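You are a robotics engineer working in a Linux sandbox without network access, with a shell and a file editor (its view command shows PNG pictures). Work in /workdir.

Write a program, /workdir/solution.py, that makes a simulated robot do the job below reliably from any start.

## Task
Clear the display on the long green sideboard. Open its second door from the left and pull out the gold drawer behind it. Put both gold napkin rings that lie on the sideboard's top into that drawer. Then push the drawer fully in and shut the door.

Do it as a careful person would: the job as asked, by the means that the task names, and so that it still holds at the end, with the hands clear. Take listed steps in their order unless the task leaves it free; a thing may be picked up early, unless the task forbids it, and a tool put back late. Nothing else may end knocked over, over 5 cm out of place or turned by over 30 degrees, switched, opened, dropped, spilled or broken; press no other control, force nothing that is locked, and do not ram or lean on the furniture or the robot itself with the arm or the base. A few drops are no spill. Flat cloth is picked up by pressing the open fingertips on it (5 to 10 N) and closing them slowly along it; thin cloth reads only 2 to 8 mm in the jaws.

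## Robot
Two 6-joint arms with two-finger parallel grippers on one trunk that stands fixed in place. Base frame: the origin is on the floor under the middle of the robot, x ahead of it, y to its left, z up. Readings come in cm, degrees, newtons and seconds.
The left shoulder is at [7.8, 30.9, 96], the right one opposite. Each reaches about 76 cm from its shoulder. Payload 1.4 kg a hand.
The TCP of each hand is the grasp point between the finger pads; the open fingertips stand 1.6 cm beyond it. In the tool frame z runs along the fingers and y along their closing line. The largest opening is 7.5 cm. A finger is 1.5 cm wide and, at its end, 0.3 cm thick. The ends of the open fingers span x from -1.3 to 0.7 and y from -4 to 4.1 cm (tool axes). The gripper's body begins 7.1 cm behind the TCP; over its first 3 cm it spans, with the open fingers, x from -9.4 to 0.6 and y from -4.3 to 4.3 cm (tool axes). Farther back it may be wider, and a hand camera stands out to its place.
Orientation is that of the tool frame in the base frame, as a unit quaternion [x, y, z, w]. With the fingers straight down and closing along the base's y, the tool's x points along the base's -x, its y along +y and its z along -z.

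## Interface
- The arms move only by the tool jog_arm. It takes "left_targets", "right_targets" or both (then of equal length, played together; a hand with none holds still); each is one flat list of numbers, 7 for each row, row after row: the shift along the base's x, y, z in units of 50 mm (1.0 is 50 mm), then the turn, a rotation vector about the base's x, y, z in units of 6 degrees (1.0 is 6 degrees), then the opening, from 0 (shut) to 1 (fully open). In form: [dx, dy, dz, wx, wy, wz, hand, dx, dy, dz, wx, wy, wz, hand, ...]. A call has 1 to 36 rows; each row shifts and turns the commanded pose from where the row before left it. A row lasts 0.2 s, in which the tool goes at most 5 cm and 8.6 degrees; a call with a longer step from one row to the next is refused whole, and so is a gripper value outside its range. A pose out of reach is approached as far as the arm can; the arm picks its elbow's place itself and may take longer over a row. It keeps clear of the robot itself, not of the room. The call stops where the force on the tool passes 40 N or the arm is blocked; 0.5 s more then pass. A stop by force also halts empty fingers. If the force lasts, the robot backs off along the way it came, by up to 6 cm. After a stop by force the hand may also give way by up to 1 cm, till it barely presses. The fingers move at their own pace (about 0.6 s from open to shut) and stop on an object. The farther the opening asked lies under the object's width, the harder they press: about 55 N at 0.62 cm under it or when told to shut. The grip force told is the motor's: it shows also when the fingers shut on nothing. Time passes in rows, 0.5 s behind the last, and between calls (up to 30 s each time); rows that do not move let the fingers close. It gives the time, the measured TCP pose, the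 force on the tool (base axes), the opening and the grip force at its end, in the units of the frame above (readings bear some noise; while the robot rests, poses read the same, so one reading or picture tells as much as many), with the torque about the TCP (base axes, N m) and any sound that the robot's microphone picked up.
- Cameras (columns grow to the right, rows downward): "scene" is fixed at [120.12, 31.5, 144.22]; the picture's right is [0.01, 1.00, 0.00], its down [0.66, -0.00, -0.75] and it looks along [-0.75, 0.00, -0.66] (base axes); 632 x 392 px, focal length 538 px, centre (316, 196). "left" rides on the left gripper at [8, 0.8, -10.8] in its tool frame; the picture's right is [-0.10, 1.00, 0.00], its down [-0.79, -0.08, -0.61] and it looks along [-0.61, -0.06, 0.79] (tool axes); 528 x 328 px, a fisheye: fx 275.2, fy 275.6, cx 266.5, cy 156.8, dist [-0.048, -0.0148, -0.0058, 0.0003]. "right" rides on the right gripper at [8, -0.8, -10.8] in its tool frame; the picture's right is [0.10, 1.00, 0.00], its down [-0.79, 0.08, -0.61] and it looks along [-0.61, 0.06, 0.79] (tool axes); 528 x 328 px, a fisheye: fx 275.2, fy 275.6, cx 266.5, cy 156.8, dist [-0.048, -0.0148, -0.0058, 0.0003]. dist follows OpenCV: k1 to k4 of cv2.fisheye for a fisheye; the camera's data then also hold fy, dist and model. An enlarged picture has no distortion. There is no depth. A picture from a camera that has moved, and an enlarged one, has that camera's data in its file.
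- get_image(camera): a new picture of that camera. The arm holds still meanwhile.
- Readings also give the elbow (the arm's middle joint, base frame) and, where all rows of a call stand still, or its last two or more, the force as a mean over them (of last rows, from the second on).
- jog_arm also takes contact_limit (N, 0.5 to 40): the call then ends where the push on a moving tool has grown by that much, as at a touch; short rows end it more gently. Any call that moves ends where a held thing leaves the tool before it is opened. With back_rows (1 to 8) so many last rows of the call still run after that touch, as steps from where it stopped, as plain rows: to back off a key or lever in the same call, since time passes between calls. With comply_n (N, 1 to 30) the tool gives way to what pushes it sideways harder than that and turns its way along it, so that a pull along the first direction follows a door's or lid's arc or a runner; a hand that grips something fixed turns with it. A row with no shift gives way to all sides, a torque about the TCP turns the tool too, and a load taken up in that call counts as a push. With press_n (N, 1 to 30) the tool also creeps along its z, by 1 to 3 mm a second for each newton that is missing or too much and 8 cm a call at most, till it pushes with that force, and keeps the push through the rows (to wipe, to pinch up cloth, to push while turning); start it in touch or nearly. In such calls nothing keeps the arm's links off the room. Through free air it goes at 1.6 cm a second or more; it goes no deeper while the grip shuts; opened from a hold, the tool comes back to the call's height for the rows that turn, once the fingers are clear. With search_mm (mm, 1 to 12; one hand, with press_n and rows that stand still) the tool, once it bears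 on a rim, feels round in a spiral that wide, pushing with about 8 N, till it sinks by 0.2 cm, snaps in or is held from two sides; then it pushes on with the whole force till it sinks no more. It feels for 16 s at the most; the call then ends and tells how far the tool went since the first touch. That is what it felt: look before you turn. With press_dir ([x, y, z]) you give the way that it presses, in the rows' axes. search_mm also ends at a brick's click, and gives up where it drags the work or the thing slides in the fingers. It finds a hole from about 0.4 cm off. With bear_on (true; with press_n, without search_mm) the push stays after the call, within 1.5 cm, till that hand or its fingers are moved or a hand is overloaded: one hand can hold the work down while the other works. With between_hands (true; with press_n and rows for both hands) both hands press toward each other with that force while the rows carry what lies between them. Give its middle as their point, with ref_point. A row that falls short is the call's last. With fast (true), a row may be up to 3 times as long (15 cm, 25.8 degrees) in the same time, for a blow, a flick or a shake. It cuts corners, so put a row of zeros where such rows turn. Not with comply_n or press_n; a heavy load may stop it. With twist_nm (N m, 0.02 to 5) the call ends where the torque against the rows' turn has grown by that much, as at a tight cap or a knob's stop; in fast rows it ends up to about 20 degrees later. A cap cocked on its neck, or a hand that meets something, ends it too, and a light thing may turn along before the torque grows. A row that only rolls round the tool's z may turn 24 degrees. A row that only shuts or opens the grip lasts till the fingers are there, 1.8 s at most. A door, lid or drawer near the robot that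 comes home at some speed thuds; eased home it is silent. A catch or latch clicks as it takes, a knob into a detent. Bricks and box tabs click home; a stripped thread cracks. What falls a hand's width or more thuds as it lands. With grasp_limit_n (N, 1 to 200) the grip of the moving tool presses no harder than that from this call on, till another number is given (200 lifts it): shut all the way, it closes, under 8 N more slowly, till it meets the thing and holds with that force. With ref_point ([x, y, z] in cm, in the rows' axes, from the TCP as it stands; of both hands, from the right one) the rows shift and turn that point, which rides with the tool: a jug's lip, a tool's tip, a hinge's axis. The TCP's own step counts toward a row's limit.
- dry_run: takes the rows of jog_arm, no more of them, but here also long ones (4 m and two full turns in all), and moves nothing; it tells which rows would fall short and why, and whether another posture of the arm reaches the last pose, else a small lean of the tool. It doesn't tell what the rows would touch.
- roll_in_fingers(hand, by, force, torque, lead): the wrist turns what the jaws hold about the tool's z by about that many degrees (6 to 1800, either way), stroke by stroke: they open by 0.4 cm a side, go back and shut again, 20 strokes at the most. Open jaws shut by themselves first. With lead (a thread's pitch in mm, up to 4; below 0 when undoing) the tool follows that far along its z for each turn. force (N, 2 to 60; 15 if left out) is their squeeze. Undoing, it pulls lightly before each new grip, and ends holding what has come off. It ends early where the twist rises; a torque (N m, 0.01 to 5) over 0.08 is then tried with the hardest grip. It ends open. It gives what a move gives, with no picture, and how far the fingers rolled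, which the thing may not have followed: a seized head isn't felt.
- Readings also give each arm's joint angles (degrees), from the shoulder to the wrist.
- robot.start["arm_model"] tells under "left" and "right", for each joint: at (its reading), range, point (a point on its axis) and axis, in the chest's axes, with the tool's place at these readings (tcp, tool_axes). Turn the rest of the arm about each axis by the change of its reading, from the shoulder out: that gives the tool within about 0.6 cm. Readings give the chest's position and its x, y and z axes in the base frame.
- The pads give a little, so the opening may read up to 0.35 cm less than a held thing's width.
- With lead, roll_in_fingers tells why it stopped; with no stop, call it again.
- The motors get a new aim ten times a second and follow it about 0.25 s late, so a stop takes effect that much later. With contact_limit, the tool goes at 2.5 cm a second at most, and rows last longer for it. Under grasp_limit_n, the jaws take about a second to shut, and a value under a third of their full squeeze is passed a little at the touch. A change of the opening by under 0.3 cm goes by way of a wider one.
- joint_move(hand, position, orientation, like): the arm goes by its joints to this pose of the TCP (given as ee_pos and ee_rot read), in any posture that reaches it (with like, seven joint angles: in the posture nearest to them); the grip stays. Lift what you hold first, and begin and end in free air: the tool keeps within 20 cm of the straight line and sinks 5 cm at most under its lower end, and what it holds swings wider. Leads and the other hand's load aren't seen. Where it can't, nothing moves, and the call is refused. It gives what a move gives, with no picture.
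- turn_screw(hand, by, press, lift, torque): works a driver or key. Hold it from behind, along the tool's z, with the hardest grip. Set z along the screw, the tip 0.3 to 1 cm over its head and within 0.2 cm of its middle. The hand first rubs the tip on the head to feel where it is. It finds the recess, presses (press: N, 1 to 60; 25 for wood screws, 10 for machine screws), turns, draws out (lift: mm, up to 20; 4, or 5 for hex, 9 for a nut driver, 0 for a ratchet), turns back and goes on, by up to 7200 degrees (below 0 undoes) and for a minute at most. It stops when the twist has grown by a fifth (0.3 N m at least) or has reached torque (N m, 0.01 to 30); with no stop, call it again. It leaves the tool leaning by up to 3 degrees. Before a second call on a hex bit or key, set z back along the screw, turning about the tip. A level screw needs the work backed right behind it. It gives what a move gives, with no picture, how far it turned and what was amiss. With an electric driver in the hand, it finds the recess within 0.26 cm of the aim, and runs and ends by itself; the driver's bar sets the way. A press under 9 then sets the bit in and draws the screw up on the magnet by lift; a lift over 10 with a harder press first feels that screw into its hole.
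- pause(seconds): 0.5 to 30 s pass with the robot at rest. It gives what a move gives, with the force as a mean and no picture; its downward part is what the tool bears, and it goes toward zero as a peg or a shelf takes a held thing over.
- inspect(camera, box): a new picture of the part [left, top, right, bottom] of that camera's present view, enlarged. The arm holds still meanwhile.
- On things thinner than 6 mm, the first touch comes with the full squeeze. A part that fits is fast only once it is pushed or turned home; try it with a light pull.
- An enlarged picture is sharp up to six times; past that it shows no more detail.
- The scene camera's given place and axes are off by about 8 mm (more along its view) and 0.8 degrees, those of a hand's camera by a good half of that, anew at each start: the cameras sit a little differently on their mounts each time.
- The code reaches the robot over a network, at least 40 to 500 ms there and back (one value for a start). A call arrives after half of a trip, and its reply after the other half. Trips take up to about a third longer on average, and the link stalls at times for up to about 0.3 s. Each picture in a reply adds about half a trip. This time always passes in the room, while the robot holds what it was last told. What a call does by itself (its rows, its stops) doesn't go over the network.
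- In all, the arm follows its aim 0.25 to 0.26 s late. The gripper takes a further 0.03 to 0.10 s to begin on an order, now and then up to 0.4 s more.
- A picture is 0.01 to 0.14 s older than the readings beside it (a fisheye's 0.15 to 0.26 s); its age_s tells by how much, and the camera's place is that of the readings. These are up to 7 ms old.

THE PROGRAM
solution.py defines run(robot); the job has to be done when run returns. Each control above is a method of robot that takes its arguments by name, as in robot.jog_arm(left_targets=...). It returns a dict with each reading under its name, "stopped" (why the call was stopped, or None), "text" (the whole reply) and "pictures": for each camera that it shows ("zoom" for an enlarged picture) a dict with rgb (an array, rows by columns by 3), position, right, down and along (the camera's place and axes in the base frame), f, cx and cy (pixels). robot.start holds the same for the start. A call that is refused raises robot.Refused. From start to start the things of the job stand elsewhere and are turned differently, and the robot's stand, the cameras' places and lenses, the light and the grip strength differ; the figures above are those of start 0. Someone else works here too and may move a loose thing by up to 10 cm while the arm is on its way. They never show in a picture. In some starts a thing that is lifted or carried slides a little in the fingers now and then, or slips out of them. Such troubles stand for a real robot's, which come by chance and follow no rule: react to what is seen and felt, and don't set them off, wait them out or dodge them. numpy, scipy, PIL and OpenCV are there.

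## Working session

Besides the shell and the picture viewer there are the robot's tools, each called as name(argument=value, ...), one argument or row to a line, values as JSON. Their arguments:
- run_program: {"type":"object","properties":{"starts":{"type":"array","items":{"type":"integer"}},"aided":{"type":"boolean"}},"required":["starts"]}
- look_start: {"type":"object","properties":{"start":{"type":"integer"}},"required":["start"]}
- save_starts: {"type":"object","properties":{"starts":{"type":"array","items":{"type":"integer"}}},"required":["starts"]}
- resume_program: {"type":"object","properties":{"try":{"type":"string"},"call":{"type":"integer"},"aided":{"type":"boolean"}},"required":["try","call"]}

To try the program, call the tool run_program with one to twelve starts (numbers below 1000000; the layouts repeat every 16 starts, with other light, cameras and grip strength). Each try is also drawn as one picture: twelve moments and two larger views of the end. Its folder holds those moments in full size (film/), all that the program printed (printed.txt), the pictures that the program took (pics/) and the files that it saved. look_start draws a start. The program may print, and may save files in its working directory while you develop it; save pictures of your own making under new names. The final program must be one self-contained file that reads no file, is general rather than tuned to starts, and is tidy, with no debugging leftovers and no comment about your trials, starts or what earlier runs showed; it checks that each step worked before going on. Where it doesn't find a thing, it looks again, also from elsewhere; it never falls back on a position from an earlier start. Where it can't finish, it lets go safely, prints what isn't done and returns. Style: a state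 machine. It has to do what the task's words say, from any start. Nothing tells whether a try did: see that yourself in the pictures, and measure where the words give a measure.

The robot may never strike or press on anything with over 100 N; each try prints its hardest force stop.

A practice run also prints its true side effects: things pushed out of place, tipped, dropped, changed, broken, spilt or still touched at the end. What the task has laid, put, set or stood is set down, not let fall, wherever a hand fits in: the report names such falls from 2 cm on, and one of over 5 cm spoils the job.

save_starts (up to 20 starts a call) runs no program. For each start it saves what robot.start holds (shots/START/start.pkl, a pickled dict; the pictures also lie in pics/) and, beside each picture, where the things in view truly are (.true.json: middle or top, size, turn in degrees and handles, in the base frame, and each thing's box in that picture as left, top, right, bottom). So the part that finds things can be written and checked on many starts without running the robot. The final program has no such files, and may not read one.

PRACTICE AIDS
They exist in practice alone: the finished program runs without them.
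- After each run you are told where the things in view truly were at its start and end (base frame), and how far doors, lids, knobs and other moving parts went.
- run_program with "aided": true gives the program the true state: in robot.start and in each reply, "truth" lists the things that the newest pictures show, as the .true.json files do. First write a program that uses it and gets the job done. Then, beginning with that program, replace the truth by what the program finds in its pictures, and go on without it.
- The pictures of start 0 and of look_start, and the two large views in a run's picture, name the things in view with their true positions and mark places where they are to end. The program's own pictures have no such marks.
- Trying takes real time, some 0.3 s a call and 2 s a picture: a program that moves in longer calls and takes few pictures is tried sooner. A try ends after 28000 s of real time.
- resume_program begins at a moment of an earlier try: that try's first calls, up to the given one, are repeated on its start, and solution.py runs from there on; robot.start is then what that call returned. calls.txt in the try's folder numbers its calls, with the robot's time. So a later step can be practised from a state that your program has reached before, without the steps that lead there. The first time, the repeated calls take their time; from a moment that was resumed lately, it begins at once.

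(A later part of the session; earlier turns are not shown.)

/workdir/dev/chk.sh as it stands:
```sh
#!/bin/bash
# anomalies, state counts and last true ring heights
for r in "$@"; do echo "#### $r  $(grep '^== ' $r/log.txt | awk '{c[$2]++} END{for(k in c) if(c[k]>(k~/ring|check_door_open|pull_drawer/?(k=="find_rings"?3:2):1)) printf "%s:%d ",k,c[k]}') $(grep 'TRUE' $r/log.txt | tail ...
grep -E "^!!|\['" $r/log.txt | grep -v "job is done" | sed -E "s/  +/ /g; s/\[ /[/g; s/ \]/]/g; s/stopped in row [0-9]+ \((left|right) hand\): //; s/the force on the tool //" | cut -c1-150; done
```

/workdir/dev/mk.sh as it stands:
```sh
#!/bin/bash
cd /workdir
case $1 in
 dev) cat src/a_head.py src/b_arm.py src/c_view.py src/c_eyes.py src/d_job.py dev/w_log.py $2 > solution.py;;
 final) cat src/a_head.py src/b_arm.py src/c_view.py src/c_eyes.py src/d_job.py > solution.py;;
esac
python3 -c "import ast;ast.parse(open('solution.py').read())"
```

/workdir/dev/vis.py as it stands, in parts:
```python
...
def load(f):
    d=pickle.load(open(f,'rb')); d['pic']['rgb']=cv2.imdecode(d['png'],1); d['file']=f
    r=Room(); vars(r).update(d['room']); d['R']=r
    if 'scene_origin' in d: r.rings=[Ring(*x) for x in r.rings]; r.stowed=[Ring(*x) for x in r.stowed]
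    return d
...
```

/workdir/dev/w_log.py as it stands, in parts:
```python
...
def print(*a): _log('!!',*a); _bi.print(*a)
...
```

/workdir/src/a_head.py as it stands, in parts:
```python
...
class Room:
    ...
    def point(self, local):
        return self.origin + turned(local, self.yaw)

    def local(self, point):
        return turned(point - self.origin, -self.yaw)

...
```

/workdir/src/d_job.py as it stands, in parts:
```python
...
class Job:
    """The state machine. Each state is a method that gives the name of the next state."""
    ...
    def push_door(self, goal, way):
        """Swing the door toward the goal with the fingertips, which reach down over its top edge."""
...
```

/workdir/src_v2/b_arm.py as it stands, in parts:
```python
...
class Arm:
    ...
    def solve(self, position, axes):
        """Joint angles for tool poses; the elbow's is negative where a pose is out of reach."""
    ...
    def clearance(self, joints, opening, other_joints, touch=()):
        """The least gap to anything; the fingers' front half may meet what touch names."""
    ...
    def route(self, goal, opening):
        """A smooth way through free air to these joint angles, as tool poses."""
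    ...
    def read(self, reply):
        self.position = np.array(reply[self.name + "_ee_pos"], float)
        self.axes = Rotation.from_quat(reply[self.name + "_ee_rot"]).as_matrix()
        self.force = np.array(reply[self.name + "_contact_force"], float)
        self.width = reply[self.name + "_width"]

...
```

```bash
cd /workdir && dev/mk.sh dev && cat dev/fake.py | head -80
```

```text
# kinematic dry run of the planners with a perfect fake robot
import pickle,json,sys,time,numpy as np
src=''.join(open(f).read() for f in ['src/a_head.py','src/b_arm.py','src/c_view.py','src/c_eyes.py','src/d_job.py']); exec(src)
np.set_printoptions(precision=1, suppress=True, linewidth=200)
class Fake:
    Refused=RuntimeError
    def __init__(s,st): s.start=st; s.s={k:v for k,v in st.items()}; s.state=''; s.log=[]
    def jog_arm(s,**kw):
        a='left' if 'left_targets' in kw else 'right'; rows=np.reshape(kw[a+'_targets'],(-1,7)); arm=J.arms[a=='right']
        p=np.array(s.s[a+'_ee_pos']);R=Rotation.from_quat(s.s[a+'_ee_rot']); Q=[]
        for r in rows:
            assert np.linalg.norm(r[:3])<=1 and np.linalg.norm(r[3:6])<=8.6/6
            p=p+5*r[:3];R=Rotation.from_rotvec(np.radians(6*r[3:6]))*R; Q.append(arm.solve(p,R.as_matrix()))
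        Q=np.array(Q); m=np.minimum(Q-JOINT_LOW,JOINT_HIGH-Q).min(0)
        if (m<[1,1,3,1,1,1]).any(): print('     !! margin',s.state,a,m)
        w=rows[-1,6]*7.5
        if w==0: w={'pull_door_ajar':3.4,'pull_drawer':1.7,'pick_ring':4.3,'stow_ring':4.3}.get(s.state,0)
        s.s[a+'_ee_pos']=p;s.s[a+'_ee_rot']=R.as_quat();s.s[a+'_width']=w; s.log.append((a,Q[-1],R.as_matrix()))
        return dict(s.s,stopped=None,text='')
Real=Eyes
class Eyes(Real):
    def view(s,c): return None
    def find_front(s,c): s.room.origin=ORG*[1,1,0]+np.r_[RNG.normal(size=2)*NOISE,0]; s.room.yaw=YAW+RNG.normal()*NOISE; s.room.ornaments=list(ORN); return True
    def measure_pulls(s,arm): return np.zeros(3)
    def measure_ring(s,arm,ring): return ring
    def door_angle(s,v): return s.room.door
    def measure_knob(s,arm): return KNOB-[0,s.room.drawer if s.robot.state!='check_drawer_in' else 0,0]
    def survey(s,v):
        if s.robot.state=='check_ring':
            k=np.argmin([np.linalg.norm(r.centre-J.picked) for r in RINGS]); RINGS[k]=Ring(s.room.stowed[-1].centre,UP)
        s.room.coasters=[s.room.point([u,17.8-s.room.drawer,64.4]) for u in (4.8,36.6)] if s.room.drawer>5 else []
        return [r for r in RINGS if r.centre[2]>75],[r for r in RINGS if r.centre[2]<75]
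Job.press_home=staticmethod(lambda arm,position,axes,push: arm.follow(position,axes))
def wrap(n):
    f=getattr(Job,n)
    def g(s):
        s.robot.state=n; t=time.time(); s.robot.log=[]
        if n=='stow_ring': s.picked=s.busy.position
        try: return f(s)
        finally:
            L=s.robot.log
            if L and VERB and n!='find_sideboard': print(f'  {n:16s}',L[-1][0],f'{time.time()-t:.1f}s door {s.room.door:.0f} drawer {s.room.drawer:.0f} tilts',[int(np.degrees(np.arctan2(-l[2][2,0],-l[2][2,2]))) for l in L][-7:],'elbow min %.0f'%min(l[1][2] for l in L))
    setattr(Job,n,g)
for n in Job.STATES: wrap(n)
import os
VERB=int(os.environ.get('V',0)); NOISE=float(os.environ.get('N',0)); RNG=np.random.default_rng(int(os.environ.get('S',0)))
def setup(k):
    global ORG,YAW,RINGS,ORN
    st=pickle.load(open(f'shots/{k}/start.pkl','rb')); T={}
    for c in ['scene','left','right']:
        for t in json.load(open(f'shots/{k}/pics/000_{c}.true.json'))['things']: T[(t['name'],tuple(t['centre']))]=t
    d=[t for t in T.values() if 'second' in t['name']][0]; ORG=np.array(d['handles'][0]); YAW=float(np.round(np.degrees(np.arctan2(*(np.array(d['pivot'])-ORG)[[1,0]]))/45)*45)
    RINGS=[Ring(np.array(t['centre']),UP) for t in T.values() if 'ring' in t['name']]; ORN=[np.array(t['centre']) for t in T.values() if 'obel' in t['name']]
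    if k%16==10: ORN=[ORG*[1,1,0]+turned([-10,23,78.],YAW)]
    return st
if __name__=='__main__':
  for k in map(int,sys.argv[1:]):
    st=setup(k); print('start',k,end=' '); J=Job(Fake(st)); J.run()
```

run_program(
  starts=[64,65,68,69,70,72,73,76,77,78,79,66],
  aided=true,
)

```text
start 64: the program ran to its end; ended at 293 s after 142 calls; force stops 0; side effects: none; picture: runs/027_start64/film.png
truly, at the start (base frame, cm): second sideboard door middle [57.3, 61.7, 48.4], turned to 0.0 degrees (shut 0.0, open 100.0); napkin ring middle [34.4, 69.8, 77.2], turned -10.0 degrees; napkin ring middle [27.8, 76.1, 77.2], turned 69.0 degrees
truly, at the end (base frame, cm): second sideboard door middle [57.3, 61.7, 48.4], turned to -0.0 degrees (shut 0.0, open 100.0)
truly, parts that move: second sideboard door turns from 0 (shut) to 100 (open) degrees: 0 at the start, 0 to 81.8 on the way, -0 at the end; first sideboard door turns from 0 (shut) to 108 (open) degrees: 0 at the start, 0 to 0 on the way, 0 at the end; coaster drawer slides from 0 (shut) to 280 (open) mm: 0 at the start, 0 to 186 on the way, -0 at the end; napkin drawer slides from 0 (shut) to 280 (open) mm: 0 at the start, 0 to 0 on the way, 0 at the end; left lamp price tag turns from -2 (shut) to 150 (open) degrees: -0 at the start, -0 to -0 on the way, -0 at the end
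The job is done.

start 65: the program ran to its end; ended at 292 s after 142 calls; force stops 0; side effects: none; picture: runs/027_start65/film.png
truly, at the start (base frame, cm): second sideboard door middle [62.9, 31.3, 48.4], turned to 0.0 degrees (shut 0.0, open 100.0); napkin ring middle [67.1, 40.8, 77.2], turned -19.0 degrees; napkin ring middle [55.8, 57.9, 77.2], turned -105.0 degrees
truly, at the end (base frame, cm): second sideboard door middle [62.9, 31.3, 48.4], turned to -0.0 degrees (shut 0.0, open 100.0)
truly, parts that move: second sideboard door turns from 0 (shut) to 100 (open) degrees: 0 at the start, 0 to 90.5 on the way, -0 at the end; first sideboard door turns from 0 (shut) to 108 (open) degrees: 0 at the start, 0 to 0 on the way, 0 at the end; coaster drawer slides from 0 (shut) to 280 (open) mm: 0 at the start, 0 to 237.6 on the way, -0 at the end; napkin drawer slides from 0 (shut) to 280 (open) mm: 0 at the start, 0 to 0 on the way, 0 at the end; left lamp price tag turns from -2 (shut) to 150 (open) degrees: -0 at the start, -0 to -0 on the way, -0 at the end
The job is done.

start 68: the program ran to its end; ended at 317 s after 143 calls; force stops 0; side effects: none; picture: runs/027_start68/film.png
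truly, at the start (base frame, cm): second sideboard door middle [55.8, 3.1, 48.4], turned to 0.0 degrees (shut 0.0, open 100.0); napkin ring middle [63.0, 12.3, 77.2], turned 92.0 degrees; napkin ring middle [41.5, 21.3, 77.2], turned 48.0 degrees; small marble obelisk middle [58.3, 35.7, 80.5], turned -45.0 degrees; left lamp price tag middle [43.6, 50.0, 111.6], turned to -0.0 degrees (shut -2.0, open 150.0); left marble lamp middle [39.6, 54.0, 114.3], turned -45.0 degrees
truly, at the end (base frame, cm): second sideboard door middle [55.8, 3.1, 48.4], turned to -0.0 degrees (shut 0.0, open 100.0); coaster drawer middle [71.2, 20.5, 64.8], slid to -0.0 (shut 0.0, open 28.0); napkin ring middle [69.2, 13.6, 65.2], turned 35.0 degrees; napkin ring middle [63.7, 16.8, 65.2], turned 24.0 degrees; left marble lamp middle [39.6, 54.0, 114.3], turned -45.0 degrees; left lamp price tag middle [43.6, 50.0, 111.6], turned to -0.0 degrees (shut -2.0, open 150.0)
truly, parts that move: second sideboard door turns from 0 (shut) to 100 (open) degrees: 0 at the start, 0 to 88.8 on the way, -0 at the end; left lamp price tag turns from -2 (shut) to 150 (open) degrees: -0 at the start, -0 to -0 on the way, -0 at the end; first sideboard door turns from 0 (shut) to 108 (open) degrees: 0 at the start, 0 to 0 on the way, 0 at the end; coaster drawer slides from 0 (shut) to 280 (open) mm: 0 at the start, 0 to 238.1 on the way, -0 at the end; napkin drawer slides from 0 (shut) to 280 (open) mm: 0 at the start, 0 to 0 on the way, 0 at the end
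The job is done.

start 69: the program ran to its end; ended at 316 s after 141 calls; force stops 0; side effects: none; picture: runs/027_start69/film.png
truly, at the start (base frame, cm): second sideboard door middle [62.9, 31.3, 48.4], turned to 0.0 degrees (shut 0.0, open 100.0); napkin ring middle [61.0, 51.6, 77.2], turned -98.0 degrees; napkin ring middle [54.7, 58.9, 77.2], turned 11.0 degrees; small marble obelisk middle [53.7, 69.3, 80.5], turned -45.0 degrees; left lamp price tag middle [50.7, 78.3, 111.6], turned to -0.0 degrees (shut -2.0, open 150.0); left marble lamp middle [46.7, 82.3, 114.3], turned -45.0 degrees
truly, at the end (base frame, cm): second sideboard door middle [62.9, 31.3, 48.4], turned to -0.0 degrees (shut 0.0, open 100.0)
truly, parts that move: second sideboard door turns from 0 (shut) to 100 (open) degrees: 0 at the start, 0 to 89.6 on the way, -0 at the end; left lamp price tag turns from -2 (shut) to 150 (open) degrees: -0 at the start, -0 to -0 on the way, -0 at the end; first sideboard door turns from 0 (shut) to 108 (open) degrees: 0 at the start, 0 to 0 on the way, 0 at the end; napkin drawer slides from 0 (shut) to 280 (open) mm: 0 at the start, 0 to 0 on the way, 0 at the end; coaster drawer slides from 0 (shut) to 280 (open) mm: 0 at the start, 0 to 237.8 on the way, -0 at the end
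The job is done.

start 70: the program ran to its end; ended at 336 s after 143 calls; force stops 0; side effects: none; picture: runs/027_start70/film.png
truly, at the start (base frame, cm): second sideboard door middle [62.9, 17.2, 48.4], turned to 0.0 degrees (shut 0.0, open 100.0); napkin ring middle [55.9, 28.4, 77.2], turned -112.0 degrees; napkin ring middle [52.0, 46.7, 77.2], turned -55.0 degrees; small marble obelisk middle [53.5, 55.4, 80.5], turned -45.0 degrees; left marble lamp middle [46.7, 68.2, 114.3], turned -45.0 degrees; left lamp price tag middle [50.7, 64.1, 111.6], turned to -0.0 degrees (shut -2.0, open 150.0)
truly, at the end (base frame, cm): second sideboard door middle [62.9, 17.2, 48.4], turned to -0.0 degrees (shut 0.0, open 100.0); small marble obelisk middle [53.5, 55.4, 80.5], turned -45.0 degrees; left marble lamp middle [46.7, 68.2, 114.3], turned -45.0 degrees
truly, parts that move: second sideboard door turns from 0 (shut) to 100 (open) degrees: 0 at the start, 0 to 89.9 on the way, -0 at the end; left lamp price tag turns from -2 (shut) to 150 (open) degrees: -0 at the start, -0 to -0 on the way, -0 at the end; first sideboard door turns from 0 (shut) to 108 (open) degrees: 0 at the start, 0 to 0 on the way, 0 at the end; coaster drawer slides from 0 (shut) to 280 (open) mm: 0 at the start, 0 to 232.9 on the way, -0 at the end; napkin drawer slides from 0 (shut) to 280 (open) mm: 0 at the start, 0 to 0 on the way, 0 at the end; third sideboard door turns from 0 (shut) to 100 (open) degrees: 0 at the start, 0 to 0 on the way, 0 at the end
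pull_drawer: the left arm was stopped (fell short)
The job is done.

start 72: the program ran to its end; ended at 287 s after 143 calls; force stops 0; side effects: none; picture: runs/027_start72/film.png
truly, at the start (base frame, cm): second sideboard door middle [62.9, 24.3, 48.4], turned to 0.0 degrees (shut 0.0, open 100.0); napkin ring middle [62.3, 43.5, 77.2], turned -145.0 degrees; napkin ring middle [53.3, 52.5, 77.2], turned 69.0 degrees
truly, at the end (base frame, cm): second sideboard door middle [62.9, 24.3, 48.4], turned to 0.0 degrees (shut 0.0, open 100.0); small marble obelisk middle [55.1, 60.9, 80.5], turned -45.0 degrees
truly, parts that move: second sideboard door turns from 0 (shut) to 100 (open) degrees: 0 at the start, 0 to 88.6 on the way, 0 at the end; first sideboard door turns from 0 (shut) to 108 (open) degrees: 0 at the start, 0 to 0 on the way, 0 at the end; napkin drawer slides from 0 (shut) to 280 (open) mm: 0 at the start, 0 to 0 on the way, 0 at the end; coaster drawer slides from 0 (shut) to 280 (open) mm: 0 at the start, 0 to 236.8 on the way, -0 at the end; left lamp price tag turns from -2 (shut) to 150 (open) degrees: -0 at the start, -0 to -0 on the way, -0 at the end; third sideboard door turns from 0 (shut) to 100 (open) degrees: 0 at the start, 0 to 0 on the way, 0 at the end
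The job is done.

start 73: the program ran to its end; ended at 303 s after 146 calls; force stops 0; side effects: none; picture: runs/027_start73/film.png
truly, at the start (base frame, cm): second sideboard door middle [52.3, 46.7, 48.4], turned to 0.0 degrees (shut 0.0, open 100.0); napkin ring middle [35.1, 61.0, 77.2], turned 141.0 degrees; napkin ring middle [26.6, 64.3, 77.2], turned 42.0 degrees; small marble obelisk middle [17.2, 67.0, 80.5], turned 0.0 degrees; left lamp price tag middle [10.5, 71.2, 111.6], turned to -0.0 degrees (shut -2.0, open 150.0); left marble lamp middle [4.8, 71.2, 114.3], turned 0.0 degrees
truly, at the end (base frame, cm): second sideboard door middle [52.3, 46.7, 48.4], turned to -0.0 degrees (shut 0.0, open 100.0); small marble obelisk middle [17.2, 67.0, 80.5], turned 0.0 degrees; left marble lamp middle [4.8, 71.2, 114.3], turned 0.0 degrees; left lamp price tag middle [10.5, 71.2, 111.6], turned to -0.0 degrees (shut -2.0, open 150.0)
truly, parts that move: second sideboard door turns from 0 (shut) to 100 (open) degrees: 0 at the start, 0 to 87.9 on the way, -0 at the end; left lamp price tag turns from -2 (shut) to 150 (open) degrees: -0 at the start, -0 to -0 on the way, -0 at the end; first sideboard door turns from 0 (shut) to 108 (open) degrees: 0 at the start, 0 to 0 on the way, 0 at the end; napkin drawer slides from 0 (shut) to 280 (open) mm: 0 at the start, 0 to 0 on the way, 0 at the end; coaster drawer slides from 0 (shut) to 280 (open) mm: 0 at the start, 0 to 233.8 on the way, 0.8 at the end
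The job is done.

start 76: the program ran to its end; ended at 314 s after 132 calls; force stops 0; side effects: none; picture: runs/027_start76/film.png
truly, at the start (base frame, cm): second sideboard door middle [62.9, 24.3, 48.4], turned to 0.0 degrees (shut 0.0, open 100.0); napkin ring middle [58.2, 48.2, 77.2], turned -159.0 degrees; napkin ring middle [48.8, 53.3, 77.2], turned 141.0 degrees; small marble obelisk middle [54.9, 61.0, 80.5], turned -45.0 degrees; left marble lamp middle [46.7, 75.2, 114.3], turned -45.0 degrees; left lamp price tag middle [50.7, 71.2, 111.6], turned to -0.0 degrees (shut -2.0, open 150.0)
truly, at the end (base frame, cm): second sideboard door middle [62.9, 24.3, 48.4], turned to 0.0 degrees (shut 0.0, open 100.0); small marble obelisk middle [54.9, 61.0, 80.5], turned -45.0 degrees
truly, parts that move: second sideboard door turns from 0 (shut) to 100 (open) degrees: 0 at the start, 0 to 90.4 on the way, 0 at the end; left lamp price tag turns from -2 (shut) to 150 (open) degrees: -0 at the start, -0 to -0 on the way, -0 at the end; first sideboard door turns from 0 (shut) to 108 (open) degrees: 0 at the start, 0 to 0 on the way, 0 at the end; coaster drawer slides from 0 (shut) to 280 (open) mm: 0 at the start, 0 to 236.5 on the way, -0 at the end; napkin drawer slides from 0 (shut) to 280 (open) mm: 0 at the start, 0 to 0 on the way, 0 at the end; third sideboard door turns from 0 (shut) to 100 (open) degrees: 0 at the start, 0 to 0 on the way, 0 at the end
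The job is done.

start 77: the program ran to its end; ended at 292 s after 139 calls; force stops 0; side effects: none; picture: runs/027_start77/film.png
truly, at the start (base frame, cm): second sideboard door middle [62.9, 17.2, 48.4], turned to 0.0 degrees (shut 0.0, open 100.0); napkin ring middle [71.3, 26.0, 77.2], turned 42.0 degrees; napkin ring middle [70.6, 16.8, 77.2], turned -65.0 degrees
truly, at the end (base frame, cm): second sideboard door middle [62.9, 17.2, 48.4], turned to -0.0 degrees (shut 0.0, open 100.0); left marble lamp middle [46.7, 68.2, 114.3], turned -45.0 degrees
truly, parts that move: second sideboard door turns from 0 (shut) to 100 (open) degrees: 0 at the start, 0 to 89.3 on the way, -0 at the end; first sideboard door turns from 0 (shut) to 108 (open) degrees: 0 at the start, 0 to 0 on the way, 0 at the end; coaster drawer slides from 0 (shut) to 280 (open) mm: 0 at the start, 0 to 235.4 on the way, -0 at the end; left lamp price tag turns from -2 (shut) to 150 (open) degrees: -0 at the start, -0 to -0 on the way, -0 at the end; napkin drawer slides from 0 (shut) to 280 (open) mm: 0 at the start, 0 to 0 on the way, 0 at the end
The job is done.

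start 78: the program ran to its end; ended at 328 s after 141 calls; force stops 0; side effects: none; picture: runs/027_start78/film.png
truly, at the start (base frame, cm): second sideboard door middle [62.9, 24.3, 48.4], turned to 0.0 degrees (shut 0.0, open 100.0); napkin ring middle [61.9, 40.4, 77.2], turned -154.0 degrees; napkin ring middle [50.3, 53.2, 77.2], turned -31.0 degrees
truly, at the end (base frame, cm): second sideboard door middle [62.9, 24.3, 48.4], turned to -0.0 degrees (shut 0.0, open 100.0); small marble obelisk middle [52.5, 63.4, 80.5], turned -45.0 degrees
truly, parts that move: second sideboard door turns from 0 (shut) to 100 (open) degrees: 0 at the start, 0 to 89.3 on the way, -0 at the end; first sideboard door turns from 0 (shut) to 108 (open) degrees: 0 at the start, 0 to 0 on the way, 0 at the end; napkin drawer slides from 0 (shut) to 280 (open) mm: 0 at the start, 0 to 0 on the way, 0 at the end; coaster drawer slides from 0 (shut) to 280 (open) mm: 0 at the start, 0 to 238.7 on the way, -0 at the end; left lamp price tag turns from -2 (shut) to 150 (open) degrees: -0 at the start, -0 to -0 on the way, -0 at the end
The job is done.

start 79: the program ran to its end; ended at 379 s after 149 calls; force stops 0; side effects: none; picture: runs/027_start79/film.png
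truly, at the start (base frame, cm): second sideboard door middle [55.8, 10.1, 48.4], turned to 0.0 degrees (shut 0.0, open 100.0); napkin ring middle [66.4, 13.6, 77.2], turned -26.0 degrees; napkin ring middle [56.3, 14.4, 77.2], turned 63.0 degrees; small marble obelisk middle [61.0, 33.7, 80.5], turned -45.0 degrees; left marble lamp middle [39.6, 61.1, 114.3], turned -45.0 degrees; tall glass vase middle [77.3, 27.7, 97.1], turned -45.0 degrees
truly, at the end (base frame, cm): second sideboard door middle [55.8, 10.1, 48.4], turned to -0.0 degrees (shut 0.0, open 100.0); coaster drawer middle [71.2, 27.5, 64.8], slid to -0.0 (shut 0.0, open 28.0); napkin ring middle [69.2, 18.4, 65.2], turned -63.0 degrees; napkin ring middle [63.5, 21.7, 65.2], turned 50.0 degrees; left marble lamp middle [39.6, 61.1, 114.3], turned -45.0 degrees; small marble obelisk middle [61.0, 33.7, 80.5], turned -45.0 degrees; marble coaster middle [54.4, 33.2, 64.4], turned -45.0 degrees
truly, parts that move: second sideboard door turns from 0 (shut) to 100 (open) degrees: 0 at the start, 0 to 91.3 on the way, -0 at the end; first sideboard door turns from 0 (shut) to 108 (open) degrees: 0 at the start, 0 to 0 on the way, 0 at the end; left lamp price tag turns from -2 (shut) to 150 (open) degrees: -0 at the start, -0 to -0 on the way, -0 at the end; coaster drawer slides from 0 (shut) to 280 (open) mm: 0 at the start, 0 to 233.6 on the way, -0 at the end; napkin drawer slides from 0 (shut) to 280 (open) mm: 0 at the start, 0 to 0 on the way, 0 at the end
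The job is done.

start 66: the program ran to its end; ended at 390 s after 151 calls; force stops 1, the hardest at 40 N; side effects: none; picture: runs/027_start66/film.png
truly, at the start (base frame, cm): second sideboard door middle [55.8, 10.1, 48.4], turned to 0.0 degrees (shut 0.0, open 100.0); napkin ring middle [55.2, 29.1, 77.2], turned 59.0 degrees; napkin ring middle [37.4, 38.0, 77.2], turned -140.0 degrees; small marble obelisk middle [51.8, 42.9, 80.5], turned -45.0 degrees; left marble lamp middle [39.6, 61.1, 114.3], turned -45.0 degrees; left lamp price tag middle [43.7, 57.0, 111.6], turned to -0.0 degrees (shut -2.0, open 150.0); tall glass vase middle [77.3, 27.7, 97.1], turned -45.0 degrees
truly, at the end (base frame, cm): second sideboard door middle [55.8, 10.1, 48.4], turned to -0.0 degrees (shut 0.0, open 100.0); coaster drawer middle [71.2, 27.5, 64.8], slid to -0.0 (shut 0.0, open 28.0); napkin ring middle [63.0, 25.1, 65.2], turned 31.0 degrees; napkin ring middle [68.6, 21.7, 65.2], turned 162.0 degrees; left marble lamp middle [39.6, 61.1, 114.3], turned -45.0 degrees; left lamp price tag middle [43.7, 57.0, 111.6], turned to -0.0 degrees (shut -2.0, open 150.0); small marble obelisk middle [51.8, 42.9, 80.5], turned -45.0 degrees; marble coaster middle [54.4, 33.2, 64.4], turned -45.0 degrees
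truly, parts that move: second sideboard door turns from 0 (shut) to 100 (open) degrees: 0 at the start, 0 to 85.4 on the way, -0 at the end; left lamp price tag turns from -2 (shut) to 150 (open) degrees: -0 at the start, -0 to -0 on the way, -0 at the end; first sideboard door turns from 0 (shut) to 108 (open) degrees: 0 at the start, 0 to 0 on the way, 0 at the end; coaster drawer slides from 0 (shut) to 280 (open) mm: 0 at the start, 0 to 248.7 on the way, -0 at the end; napkin drawer slides from 0 (shut) to 280 (open) mm: 0 at the start, 0 to 0 on the way, 0 at the end; left marble lamp knob turns from 0 (shut) to 90 (open) degrees: 90 at the start, 90 to 90 on the way, 90 at the end
shut_door: the right arm was stopped (stopped in row 6 (right hand): the force on the tool passed its limit at 40 N (the readings are from after the stop); the commanded pose is now the measured one)
The job is done.
```

```bash
cd /workdir && dev/chk.sh runs/027_*
```

```text
#### runs/027_start64  pick_ring:3 pull_door_ajar:2 find_rings:4   [[25.5, -4.5, 65.2], [18.8, -4.2, 65.2]]
 #113 211s l n=8 [26.9 4.9 65.9] lag [1.1 -1.1 0.4] F [-8. -7. 8.] w 0.0 t86 e38 ['heard: thud']
 #114 213s l n=6 [27.2 4.8 65.9] lag [0. 0. 0.] F [-2. -1. 3.] w 0.0 t86 e37 ['changed ']
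 #116 220s l n=6 [27.4 4.8 65.5] lag [0. 0. 0.] F [4. 1. -2.] w 0.0 t85 e37 ['changed ']
 #131 265s l n=8 [6.2 -4.5 73.2] lag [-0.1 0.2 0.3] F [-3. -3. 1.] w 0.0 t16 e81 ['heard: click']
#### runs/027_start65  pick_ring:3 pull_door_ajar:2 find_rings:4   [[24.6, -5.1, 65.2], [18.3, -6.4, 65.2]]
 #115 214s l n=6 [31.6 4.9 65.7] lag [0. 0. 0.] F [2. 1. -2.] w 0.0 t86 e33 ['changed ']
 #116 218s l n=21 [31.5 4.9 65.5] lag [0. 0. 0.] F [-1. -1. -0.] w 0.0 t85 e33 ['changed']
 #131 266s l n=19 [6.2 -5.2 72.2] lag [-0.1 0. -0.2] F [1. 1. -2.] w 0.0 t14 e87 ['heard: click']
#### runs/027_start66  shut_door:2 pick_ring:4 check_door_shut:2 pull_door_ajar:2   [[19. , -6.7, 65.2], [25.3, -5.1, 65.2]]
 #120 293s r n=8 [26.6 4.9 65.4] lag [0. 0. 0.] F [0. 1. -1.] w 0.0 t83 e46 ['changed']
 #121 294s r n=13 [26.6 4.9 65.4] lag [0. 0. 0.] F [1. 1. -2.] w 0.0 t83 e46 ['changed']
 #122 296s r n=19 [26.6 4.8 65.2] lag [0. 0. 0.] F [1. -1. 2.] w 0.0 t84 e45 ['changed']
 #130 315s r n=64 [23. 1.5 75.9] lag [0. 0. 0.] F [-0. -1. 1.] w 0.0 t86 e79 ['passed its limit at 40 N (the readings are from after the stop); the co
!! shut_door: the right arm was stopped (passed its limit at 40 N (the readings are from after the stop); the commanded pose is now the measured one)
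 #142 360s r n=14 [6.1 -4.1 72.1] lag [0.4 0.1 0.7] F [2. -4. 5.] w 0.0 t60 e83 ['heard: click']
 #144 369s r n=8 [5.5 -0.1 71.9] lag [0. 0. 0.] F [-1. 1. 0.] w 0.0 t65 e73 ['changed']
 #145 371s r n=10 [5.4 -0.1 71.8] lag [0. 0. 0.] F [-1. 3. -1.] w 0.0 t65 e72 ['changed']
 #146 374s r n=15 [5.5 -0.1 71.6] lag [0. 0. 0.] F [-1. 1. 0.] w 0.0 t65 e72 ['changed']
#### runs/027_start68  pull_door_ajar:2   [[24.9, -4.9, 65.2], [18.6, -6.5, 65.2]]
 #113 224s r n=8 [31. 4.6 65.8] lag [0. 0. 0.] F [1. 1. 0.] w 0.0 t74 e55 ['heard: thud', 'changed']
 #114 226s r n=15 [31.1 4.6 65.7] lag [0. 0. 0.] F [0. -1. 1.] w 0.0 t74 e54 ['changed']
 #130 279s r n=24 [6.3 -4. 72.6] lag [0.1 0.1 0.5] F [0. -1. 2.] w 0.0 t46 e90 ['heard: click']
 #134 290s r n=6 [5.8 -0.5 70.8] lag [0. 0. 0.] F [0. 0. -0.] w 0.0 t48 e80 ['changed']
 #136 297s r n=6 [5.8 -0.5 69.9] lag [0. 0. 0.] F [0. 1. -1.] w 0.0 t44 e75 ['changed']
#### runs/027_start69  pull_door_ajar:2   [[19.2, -6.1, 65.2], [25.3, -9.5, 65.2]]
 #111 225s l n=8 [30.7 5.3 65.7] lag [0.7 -0.7 0.1] F [-5. -7. 6.] w 0.0 t85 e40 ['heard: thud']
 #112 226s l n=6 [30.8 5.3 65.6] lag [0. 0. 0.] F [1. 1. -0.] w 0.0 t85 e39 ['changed ']
 #113 230s l n=17 [31.1 5.3 65.5] lag [0. 0. 0.] F [0. -1. 0.] w 0.0 t85 e38 ['changed']
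 #129 286s l n=23 [6.2 -5.7 72.3] lag [-0.3 -0.2 -0.6] F [3. 5. -4.] w 0.0 t14 e90 ['heard: click']
#### runs/027_start70  pull_door_ajar:2   [[19.5, -5.6, 65.2], [27.4, -9. , 65.2]]
!! pull_drawer: the left arm was stopped (fell short)
 #114 236s l n=6 [30.6 5.5 65.9] lag [1.1 -1.3 0.8] F [-6. -6. 4.] w 0.0 t85 e30 ['heard: thud']
 #115 239s l n=6 [31.2 5.4 65.6] lag [0. 0. 0.] F [3. 1. -2.] w 0.0 t85 e26 ['changed ']
 #116 243s l n=24 [31.4 5.5 65.3] lag [0. 0. 0.] F [3. 1. -2.] w 0.0 t84 e25 ['changed']
 #132 304s r n=14 [5.9 -4.4 72.4] lag [0.3 -0. 0.3] F [1. -9. 3.] w 0.0 t60 e49 ['heard: click']
 #133 311s r n=42 [9.1 -1.5 72.4] lag [0. 0. 0.] F [-0. 1. 0.] w 0.0 t65 e40 ['change']
 #135 317s r n=6 [10.5 0.4 72.6] lag [0. 0. 0.] F [-1. 4. -1.] w 0.0 t66 e29 ['changed']
 #136 319s r n=12 [10.5 1. 73.3] lag [0. 0. 0.] F [-0. -1. 2.] w 0.0 t66 e24 ['changed']
 #137 321s r n=16 [10.5 1. 73.3] lag [0. 0. 0.] F [-0. -2. 2.] w 0.0 t66 e24 ['changed']
#### runs/027_start72  pick_ring:3   [[18.6, -6.2, 65.2], [24.9, -9.2, 65.2]]
 #117 204s l n=6 [31.1 4.9 65.4] lag [0. 0. 0.] F [3. 1. -2.] w 0.0 t84 e44 ['heard: thud', 'changed ']
 #119 211s l n=6 [31.5 5. 64.8] lag [0. 0. 0.] F [2. 1. -2.] w 0.0 t83 e43 ['changed ']
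 #120 214s l n=34 [31.5 5. 64.7] lag [0. 0. 0.] F [3. 2. -3.] w 0.0 t84 e42 ['changed']
 #137 273s r n=15 [10.8 -3.4 72.7] lag [-0.6 -0.1 -0.2] F [-1. 5. -2.] w 0.0 t71 e14 ['heard: click']
#### runs/027_start73  pick_ring:3 pull_door_ajar:2   [[18.2, -6.3, 65.2], [24.6, -7.8, 65.2]]
 #120 226s l n=6 [30.1 6.3 65.6] lag [0.3 -2.2 -0.4] F [-6. -7. 5.] w 0.0 t84 e66 ['heard: thud']
 #137 286s l n=21 [5.5 -1.6 72.9] lag [-0.1 -0.7 0.1] F [-0. -1. 0.] w 0.0 t5 e104 ['heard: click']
#### runs/027_start76    [[18.4, -6.4, 65.2], [25.4, -9.4, 65.2]]
 #108 232s l n=6 [31.4 5. 65.5] lag [0. 0. 0.] F [3. 1. -1.] w 0.0 t85 e41 ['changed ']
 #109 238s l n=28 [32. 5. 65.1] lag [0. 0. 0.] F [-2. -1. 1.] w 0.0 t84 e39 ['changed']
 #126 298s r n=15 [10.8 -3.4 73.5] lag [-0.2 0.1 0.4] F [-2. 8. -2.] w 0.0 t71 e15 ['heard: click']
#### runs/027_start77    [[18.7, -7.8, 65.2], [25. , -4.9, 65.2]]
 #110 203s l n=6 [30.8 5.8 65.8] lag [1. -1.8 -0.1] F [-4. -6. 2.] w 0.0 t85 e29 ['heard: thud']
 #111 204s l n=6 [31.3 5.7 65.6] lag [0. 0. 0.] F [0. -0. 1.] w 0.0 t85 e27 ['changed ']
 #112 211s l n=28 [31.7 5.7 65.2] lag [0. 0. 0.] F [-5. -2. 6.] w 0.0 t84 e25 ['changed']
 #128 265s r n=21 [6.1 -4.1 72.2] lag [0.2 0.1 0.4] F [2. -7. 4.] w 0.0 t60 e46 ['heard: click']
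 #132 277s r n=6 [10.3 -0. 71.7] lag [0. 0. 0.] F [-0. 4. -1.] w 0.0 t64 e24 ['changed']
 #133 279s r n=15 [10.3 -0.2 70.9] lag [0. 0. 0.] F [-1. 9. -3.] w 0.0 t63 e23 ['changed']
#### runs/027_start78  pull_door_ajar:2   [[24.9, -8.2, 65.2], [18.8, -6.6, 65.2]]
 #130 296s l n=15 [11.2 -4.5 73.2] lag [0.3 -0.3 0.4] F [-6. -5. 2.] w 0.0 t15 e78 ['heard: click']
#### runs/027_start79  pick_ring:3 pull_door_ajar:2   [[25. , -4.7, 65.2], [18.7, -6.4, 65.2]]
 #121 286s r n=6 [30.6 6.4 65.2] lag [0. 0. 0.] F [-1. -3. 2.] w 0.0 t72 e34 ['changed']
 #122 287s r n=15 [30.7 6.5 65.3] lag [0. 0. 0.] F [2. 5. -3.] w 0.0 t72 e33 ['changed']
 #123 289s r n=19 [30.7 6.5 65.3] lag [0. 0. 0.] F [2. 3. -2.] w 0.0 t73 e34 ['changed']
 #139 347s r n=14 [6.1 -4.1 72.2] lag [-0.1 0. 0.3] F [2. -4. 3.] w 0.0 t53 e83 ['heard: click']
 #143 360s r n=6 [5.4 0.5 71.3] lag [0. 0. 0.] F [-1. 1. 0.] w 0.0 t57 e68 ['changed']
 #144 364s r n=17 [5.3 0.5 70.8] lag [0. 0. 0.] F [0. 1. 0.] w 0.0 t55 e66 ['change']
```

```bash
cd /workdir && awk '/== push_drawer/,0' runs/027_start66/log.txt | sed -E 's/  +/ /g' | cut -c1-260 | head -60
```

```text
== push_drawer #113
 #114 265s l n=12 [-13.7 -3.5 97.1] lag [0.3 0. 0.2] F [3. 3. 3.] w 7.5 t2 e101 
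 #115 272s r n=31 [ 27.4 -25.4 70.2] lag [0.8 0. 0.4] F [ 0. -2. 4.] w 0.0 t55 e134 
 #116 274s r n=5 [ 27.1 -22.3 67.2] lag [0.4 0.1 0.4] F [ 0. -1. 1.] w 0.0 t56 e125 
 #117 276s r n=1 [ 26.6 -22.6 66.6] lag [ 0.3 -0.1 0.2] F [ 1. -1. 3.] w 0.0 t55 e125 
 #118 283s r n=34 [26.6 0.3 65.6] lag [ 0.3 -0.5 -0.2] F [ 0. -7. 5.] w 0.0 t74 e67 
 #119 290s r n=29 [26.6 4.2 65.4] lag [ 0.3 -0.6 -0.6] F [ -2. -12. 9.] w 0.0 t83 e49 
 #120 293s r n=8 [26.6 4.9 65.4] lag [0. 0. 0.] F [ 0. 1. -1.] w 0.0 t83 e46 ['stopped in row 8 (right hand): the force on the tool changed']
 #121 294s r n=13 [26.6 4.9 65.4] lag [0. 0. 0.] F [ 1. 1. -2.] w 0.0 t83 e46 ['stopped in row 5 (right hand): the force on the tool changed']
 #122 296s r n=19 [26.6 4.8 65.2] lag [0. 0. 0.] F [ 1. -1. 2.] w 0.0 t84 e45 ['stopped in row 5 (right hand): the force on the tool changed']
 #123 298s r n=6 [26.3 -1.6 64.3] lag [-0.3 -0.4 -0.8] F [ 1. 3. -6.] w 0.0 t83 e69 
 end push_drawer cpu 0.2 door 90.0 drawer 0.0 true [85.4, -0.0]
== check_drawer_in #123
 #124 303s r n=15 [21.2 -2.1 70. ] lag [-0.1 -0.2 -0.6] F [-0. 3. -5.] w 4.52 t79 e84 
 #125 305s r n=4 [21.3 1.1 71. ] lag [0. 0.1 0.9] F [-0. -7. 6.] w 4.52 t81 e75 
 #126 306s r n=1 [21.3 1.1 70.2] lag [-0. 0.1 0.9] F [-1. -6. 6.] w 4.52 t81 e74 
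 -- measure_knob #128 [21.23 5.03 69.15] 
 #129 310s r n=3 [21.2 -2.3 69.2] lag [-0.1 -0.3 -0.6] F [-0. 6. -7.] w 4.52 t79 e83 
 end check_drawer_in cpu 0.7 door 90.0 drawer 0.1 true [85.4, -0.0]
== shut_door #129
 #130 315s r n=64 [23. 1.5 75.9] lag [0. 0. 0.] F [-0. -1. 1.] w 0.0 t86 e79 ['stopped in row 6 (right hand): the force on the tool passed its limit at 40 N (the readings are from after the stop); the commanded pose is now the measured one']
 end shut_door cpu 3.3 door 90.0 drawer 0.1 true [85.4, -0.0]
!! shut_door: the right arm was stopped (stopped in row 6 (right hand): the force on the tool passed its limit at 40 N (the readings are from after the stop); the commanded pose is now the measured one)
 #131 317s r n=6 [22.3 -5.5 75.8] lag [ 0.1 -0.1 -0.5] F [ 0. 2. -3.] w 0.0 t85 e100 
== check_door_shut #131
 #132 323s r n=23 [ 46.6 -45.1 90.7] lag [-0. 0.2 -0. ] F [ 2. 3. -2.] w 7.5 t1 e79 
 -- door_angle #134 90.01661462231641 [85.4, -0.0]
 end check_door_shut cpu 0.2 door 90.0 drawer 0.1 true [85.4, -0.0]
== shut_door #134
 #135 330s r n=5 [ 53.9 -38.4 79.5] lag [0.6 0.1 0.9] F [-2. -2. 2.] w 0.0 t16 e83 
 #136 331s r n=1 [ 53.4 -38.5 78.7] lag [0.6 0.2 1. ] F [1. 0. 2.] w 0.0 t16 e85 
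 #137 335s r n=13 [ 53.2 -38.5 72.5] lag [0.5 0.1 0.7] F [-0. -1. 1.] w 0.0 t16 e87 
 #138 341s r n=24 [ 39.4 -38.5 71.8] lag [0.3 0.1 0.1] F [ 1. 1. -2.] w 0.0 t5 e106 
 #139 345s r n=17 [ 27.1 -34.4 72.4] lag [ 0.3 -0.1 0.2] F [ 1. -1. 0.] w 0.0 t5 e113 
 #140 350s r n=19 [ 20.6 -23.2 72.9] lag [ 0.4 -0. 0.6] F [ 0. -5. 1.] w 0.0 t15 e98 
 #141 356s r n=28 [ 8.9 -13.8 72.9] lag [0.4 0.5 0.9] F [2. 1. 2.] w 0.0 t36 e92 
 #142 360s r n=14 [ 6.1 -4.1 72.1] lag [0.4 0.1 0.7] F [ 2. -4. 5.] w 0.0 t60 e83 ['heard: click']
 #143 366s r n=25 [ 5.5 -0.6 72.3] lag [0.3 0.2 0.9] F [ 1. -5. 3.] w 0.0 t66 e75 
 #144 369s r n=8 [ 5.5 -0.1 71.9] lag [0. 0. 0.] F [-1. 1. 0.] w 0.0 t65 e73 ['stopped in row 8 (right hand): the force on the tool changed']
 #145 371s r n=10 [ 5.4 -0.1 71.8] lag [0. 0. 0.] F [-1. 3. -1.] w 0.0 t65 e72 ['stopped in row 6 (right hand): the force on the tool changed']
 #146 374s r n=15 [ 5.5 -0.1 71.6] lag [0. 0. 0.] F [-1. 1. 0.] w 0.0 t65 e72 ['stopped in row 7 (right hand): the force on the tool changed']
 #147 376s r n=8 [ 5.8 -2.5 78.1] lag [ 0.3 0.1 -0.5] F [-1. 5. -3.] w 0.0 t65 e85 
 end shut_door cpu 3.2 door 0.0 drawer 0.1 true [-0.0, -0.0]
== check_door_shut #147
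 #148 381s r n=20 [ 2.8 -7.5 88.6] lag [0.2 0.1 0.6] F [ 4. -11. -2.] w 7.5 t31 e44 
 -- door_angle #150 0.11425902224299953 [-0.0, -0.0]
 end check_door_shut cpu 0.2 door 0.1 drawer 0.1 true [-0.0, -0.0]
 #151 389s r n=25 [ 37.6 -64.4 97. ] lag [ 0.3 -0.2 0.1] F [ 5. -0. 1.] w 7.5 t3 e102 
!! The job is done.
```

```bash
cd /workdir && awk '/== pull_drawer/,/== find_rings/' runs/027_start70/log.txt | sed -E 's/  +/ /g' | cut -c1-260 | head -60
```

```text
== pull_drawer #38
 #39 86s r n=9 [ 35.2 -73.5 96.8] lag [ 0.5 0.3 -0.1] F [ 4. -0. 2.] w 7.49 t3 e102 
 #40 94s l n=31 [19.4 -2.3 68. ] lag [0.1 0.1 0.7] F [-4. -1. 0.] w 4.44 t85 e74 
 -- measure_knob #42 [20.33 5.31 67.51] 
 #43 97s l n=4 [19.7 1.2 68.4] lag [0.1 0. 0.7] F [-5. -3. 3.] w 4.44 t85 e70 
 #44 98s l n=1 [19.7 1.2 67.8] lag [0.1 0.1 0.7] F [-6. -3. 8.] w 4.44 t85 e69 
 -- measure_knob #46 [20.15 5.42 67.49] 
 #47 102s l n=3 [19.7 2.1 67.6] lag [ 0.1 -0. 0.7] F [-4. -0. 4.] w 3.95 t85 e68 
 #48 103s l n=4 [19.9 3. 67.6] lag [ 0.1 -0. 0.7] F [-2. -1. 4.] w 3.95 t85 e66 
 #49 104s l n=3 [20. 3.9 67.5] lag [0.2 0.1 0.7] F [-4. -2. 5.] w 3.95 t85 e64 
 #50 106s l n=3 [20.1 4.8 67.3] lag [0.2 0.1 0.7] F [-5. -3. 4.] w 3.95 t85 e62 
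 -- measure_knob #52 [20.01 5.46 67.48] 
 #53 109s l n=3 [19.9 4.8 67.3] lag [0.1 0.1 0.7] F [-1. -2. 2.] w 1.71 t85 e62 
 #54 116s l n=31 [ 20. -18.6 67.2] lag [0.6 0.9 0.6] F [8. 2. 0.] w 1.68 t86 e89 
 #55 118s l n=2 [ 20. -19.5 67.3] lag [0.6 0.8 0.6] F [ 6. 3. -0.] w 1.68 t86 e89 
 #56 119s l n=3 [ 20.2 -19.7 67.3] lag [0. 0. 0.] F [-1. 0. 1.] w 4.48 t86 e89 ["left hand out of reach, approached as far as the arm can: row 1 (row 1: the arm can't take that pose from this posture; short by 0.0 cm and 3.0 degrees)"]
 #57 121s l n=4 [ 17.4 -23. 66.6] lag [-1.1 -0.4 -1. ] F [ 1. 1. -2.] w 4.48 t85 e93 
 -- measure_knob #59 [ 20.5 -18.44 67.43] 
 #60 124s l n=5 [ 16.7 -23.5 70.5] lag [0. 0. 0.] F [ 1. -0. -4.] w 4.48 t86 e101 ["left hand out of reach, approached as far as the arm can: row 4 (row 4: the arm would meet the robot's body; short by 1.5 cm and 0.0 degrees)"]
 end pull_drawer cpu 0.8 door 89.2 drawer 24.3 true [89.9, 23.21]
!! pull_drawer: the left arm was stopped (fell short)
 #61 126s l n=6 [ 16.7 -23.5 70.5] lag [0. 0. 0.] F [ 1. 1. -4.] w 4.48 t86 e101 ["left hand out of reach, approached as far as the arm can: row 1 (row 1: the arm would meet the robot's body; short by 1.3 cm and 0.0 degrees)"]
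== pull_drawer #61
 #62 132s l n=27 [ 20.6 -11.4 82.2] lag [ 0.3 -0.2 0.8] F [ 2. -0. 0.] w 7.49 t10 e30 
 -- survey #64 [[(([-6.9, 16.5, 75.5]), 'flat')], []] orn [([-12., 23.])] co [([38., -5.]), ([ 6., -6.])] TRUE [([ 8.9, 5.8, 77.2]), ([-6.9, 15.8, 77.2])]
 end pull_drawer cpu 0.3 door 89.2 drawer 24.3 true [89.9, 23.21]
== find_rings #64
```

```bash
cd /workdir && ls runs/027_start66/ | head -60 | tr '\n' ' ' && cat > dev/t_route.py <<'EOF'
import pickle,sys,time,numpy as np,glob
src=''.join(open(f).read() for f in ['src/a_head.py','src/b_arm.py','src/c_view.py','src/c_eyes.py','src/d_job.py']); exec(src)
np.set_printoptions(precision=1, suppress=True, linewidth=200)
d=pickle.load(open(glob.glob('runs/027_start66/v128*')[0],'rb'))
class R: start=d['state']; Refused=RuntimeError
J=Job(R()); vars(J.room).update(d['room']); room=J.room; room.rings=[];room.stowed=[]
arm=J.arms[1]; arm.position=room.point([21.2,-2.3,69.2]); print(arm.joints)
goal=None
class Stop(Exception): pass
def tr(p,a,o):
    global goal; goal=arm.solve(p,a); raise Stop
arm.travel=tr
try: J.push_door(0.0,-1)
except Stop: pass
print(goal)
for s in range(8):
    arm.random=np.random.default_rng(s); t=time.time()
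    try: P,A=arm.route(goal,4.5)
    except Trouble as e: print(e); continue
    g=arm.clearance(arm.solve(P,A),4.5,arm.other.joints)
    print(s,'%.1fs'%(time.time()-t),g[:12],g.min(),room.local(P[[2,4,6,8]]).tolist().__repr__()[:0],room.local(P[[2,4,6]]).ravel())
EOF
python3 dev/t_route.py
```

```text
calls.txt film film.png log.txt pics printed.txt solution.py v002_find_sideboard.pkl v006_find_sideboard.pkl v009_pull_door_ajar.pkl v012_pull_door_ajar.pkl v016_pull_door_ajar.pkl v026_check_door_open.pkl v039_check_door_open.pkl v042_pull_drawer.pkl v045_pull_drawer.pkl v052_pull_drawer.pkl v060_pull_drawer.pkl v064_pull_drawer.pkl v066_find_rings.pkl v070_pick_ring.pkl v073_pick_ring.pkl v076_pick_ring.pkl v080_pick_ring.pkl v090_check_ring.pkl v092_find_rings.pkl v095_pick_ring.pkl v099_pick_ring.pkl v109_check_ring.pkl v111_find_rings.pkl v113_find_rings.pkl v128_check_drawer_in.pkl v134_check_door_shut.pkl v150_check_door_shut.pkl [ 40.8  78.3  83.  -75.6   2.5  -0.9]
[-12.9  38.6  84.3  28.3   0.2  -0.9]
0 0.1s [ 4.1  6.9  7.6  7.2  6.9  6.8  7.   7.4  8.   8.9 10.  11.2] 4.1192183  [ 26.9  -6.4  61.9  31.  -11.5  56.9  33.1 -15.6  54.8]
1 0.1s [ 4.1  8.2  9.9 10.5 10.8 11.1 11.5 12.1 12.1 11.9 11.4 10.2] 4.1192183  [ 22.8  -8.8  62.7  23.6 -16.   60.2  24.6 -20.4  61.4]
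2 0.1s [4.1 6.2 7.9 7.5 7.  6.7 6.5 6.4 6.5 6.8 7.3 8.2] 4.1192183  [ 18.8  -4.3  63.3  16.8  -7.8  59.   15.5 -11.6  56.7]
3 0.1s [4.1 8.7 8.6 8.2 7.7 7.2 7.  6.9 7.  7.4 7.9 8.7] 4.1192183  [ 22.9 -10.9  61.3  22.8 -20.2  56.9  21.8 -27.   55.6]
4 0.1s [4.1 6.7 8.6 8.5 8.5 8.6 8.8 9.1 8.6 8.3 8.3 8.6] 4.1192183  [ 25.6  -6.4  65.6  29.   -9.9  63.2  31.3 -11.8  62.3]
5 0.1s [ 4.1  5.2  6.   6.5  6.5  6.   5.5  5.1  6.9 11.1 13.7 15.4] 4.1192183  [23.2 -4.2 68.5 25.4 -5.  69.8 28.2 -4.3 74.2]
6 0.1s [4.1 7.6 7.5 6.9 6.5 6.3 5.9 5.8 5.8 6.1 6.8 7.8] 4.1192183  [ 22.8  -7.3  63.5  24.  -12.   60.5  24.2 -14.2  60.5]
7 0.3s [4.1 4.5 5.  5.6 6.3 7.1 7.9 8.8 9.  8.8 8.7 8.5] 4.1192183  [18.  -3.1 68.9 16.1 -4.6 68.7 16.5 -6.5 68.4]
```

```bash
cd /workdir && grep -nE "^ ?(129|130|131)" runs/027_start66/calls.txt | cut -c1-1500; head -c 600 runs/027_start66/calls.txt
```

```text
129:129 309.6 s jog_arm
130:130 315.0 s jog_arm
131:131 317.1 s jog_arm
1 1.3 s pause
2 1.8 s get_image
3 6.2 s jog_arm
4 11.3 s jog_arm
5 12.9 s pause
6 13.3 s get_image
7 19.6 s jog_arm
8 21.1 s pause
9 21.5 s get_image
10 26.5 s jog_arm
11 27.9 s pause
12 28.3 s get_image
13 30.6 s jog_arm
14 31.8 s jog_arm
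15 33.3 s pause
16 33.7 s get_image
17 35.7 s jog_arm
18 37.4 s jog_arm
19 39.2 s jog_arm
20 41.1 s jog_arm
21 46.2 s jog_arm
22 48.0 s jog_arm
23 50.3 s jog_arm
24 56.5 s jog_arm
25 58.0 s pause
26 58.5 s get_image
27 65.3 s jog_arm
28 68.1 s jog_arm
29 71.7 s jog_arm
30 76.1 s jog_arm
31 81.8 s jog_arm
32 87.6 s jog_arm
33 91.1 s jog_arm
34 95.2 s jog_arm
```

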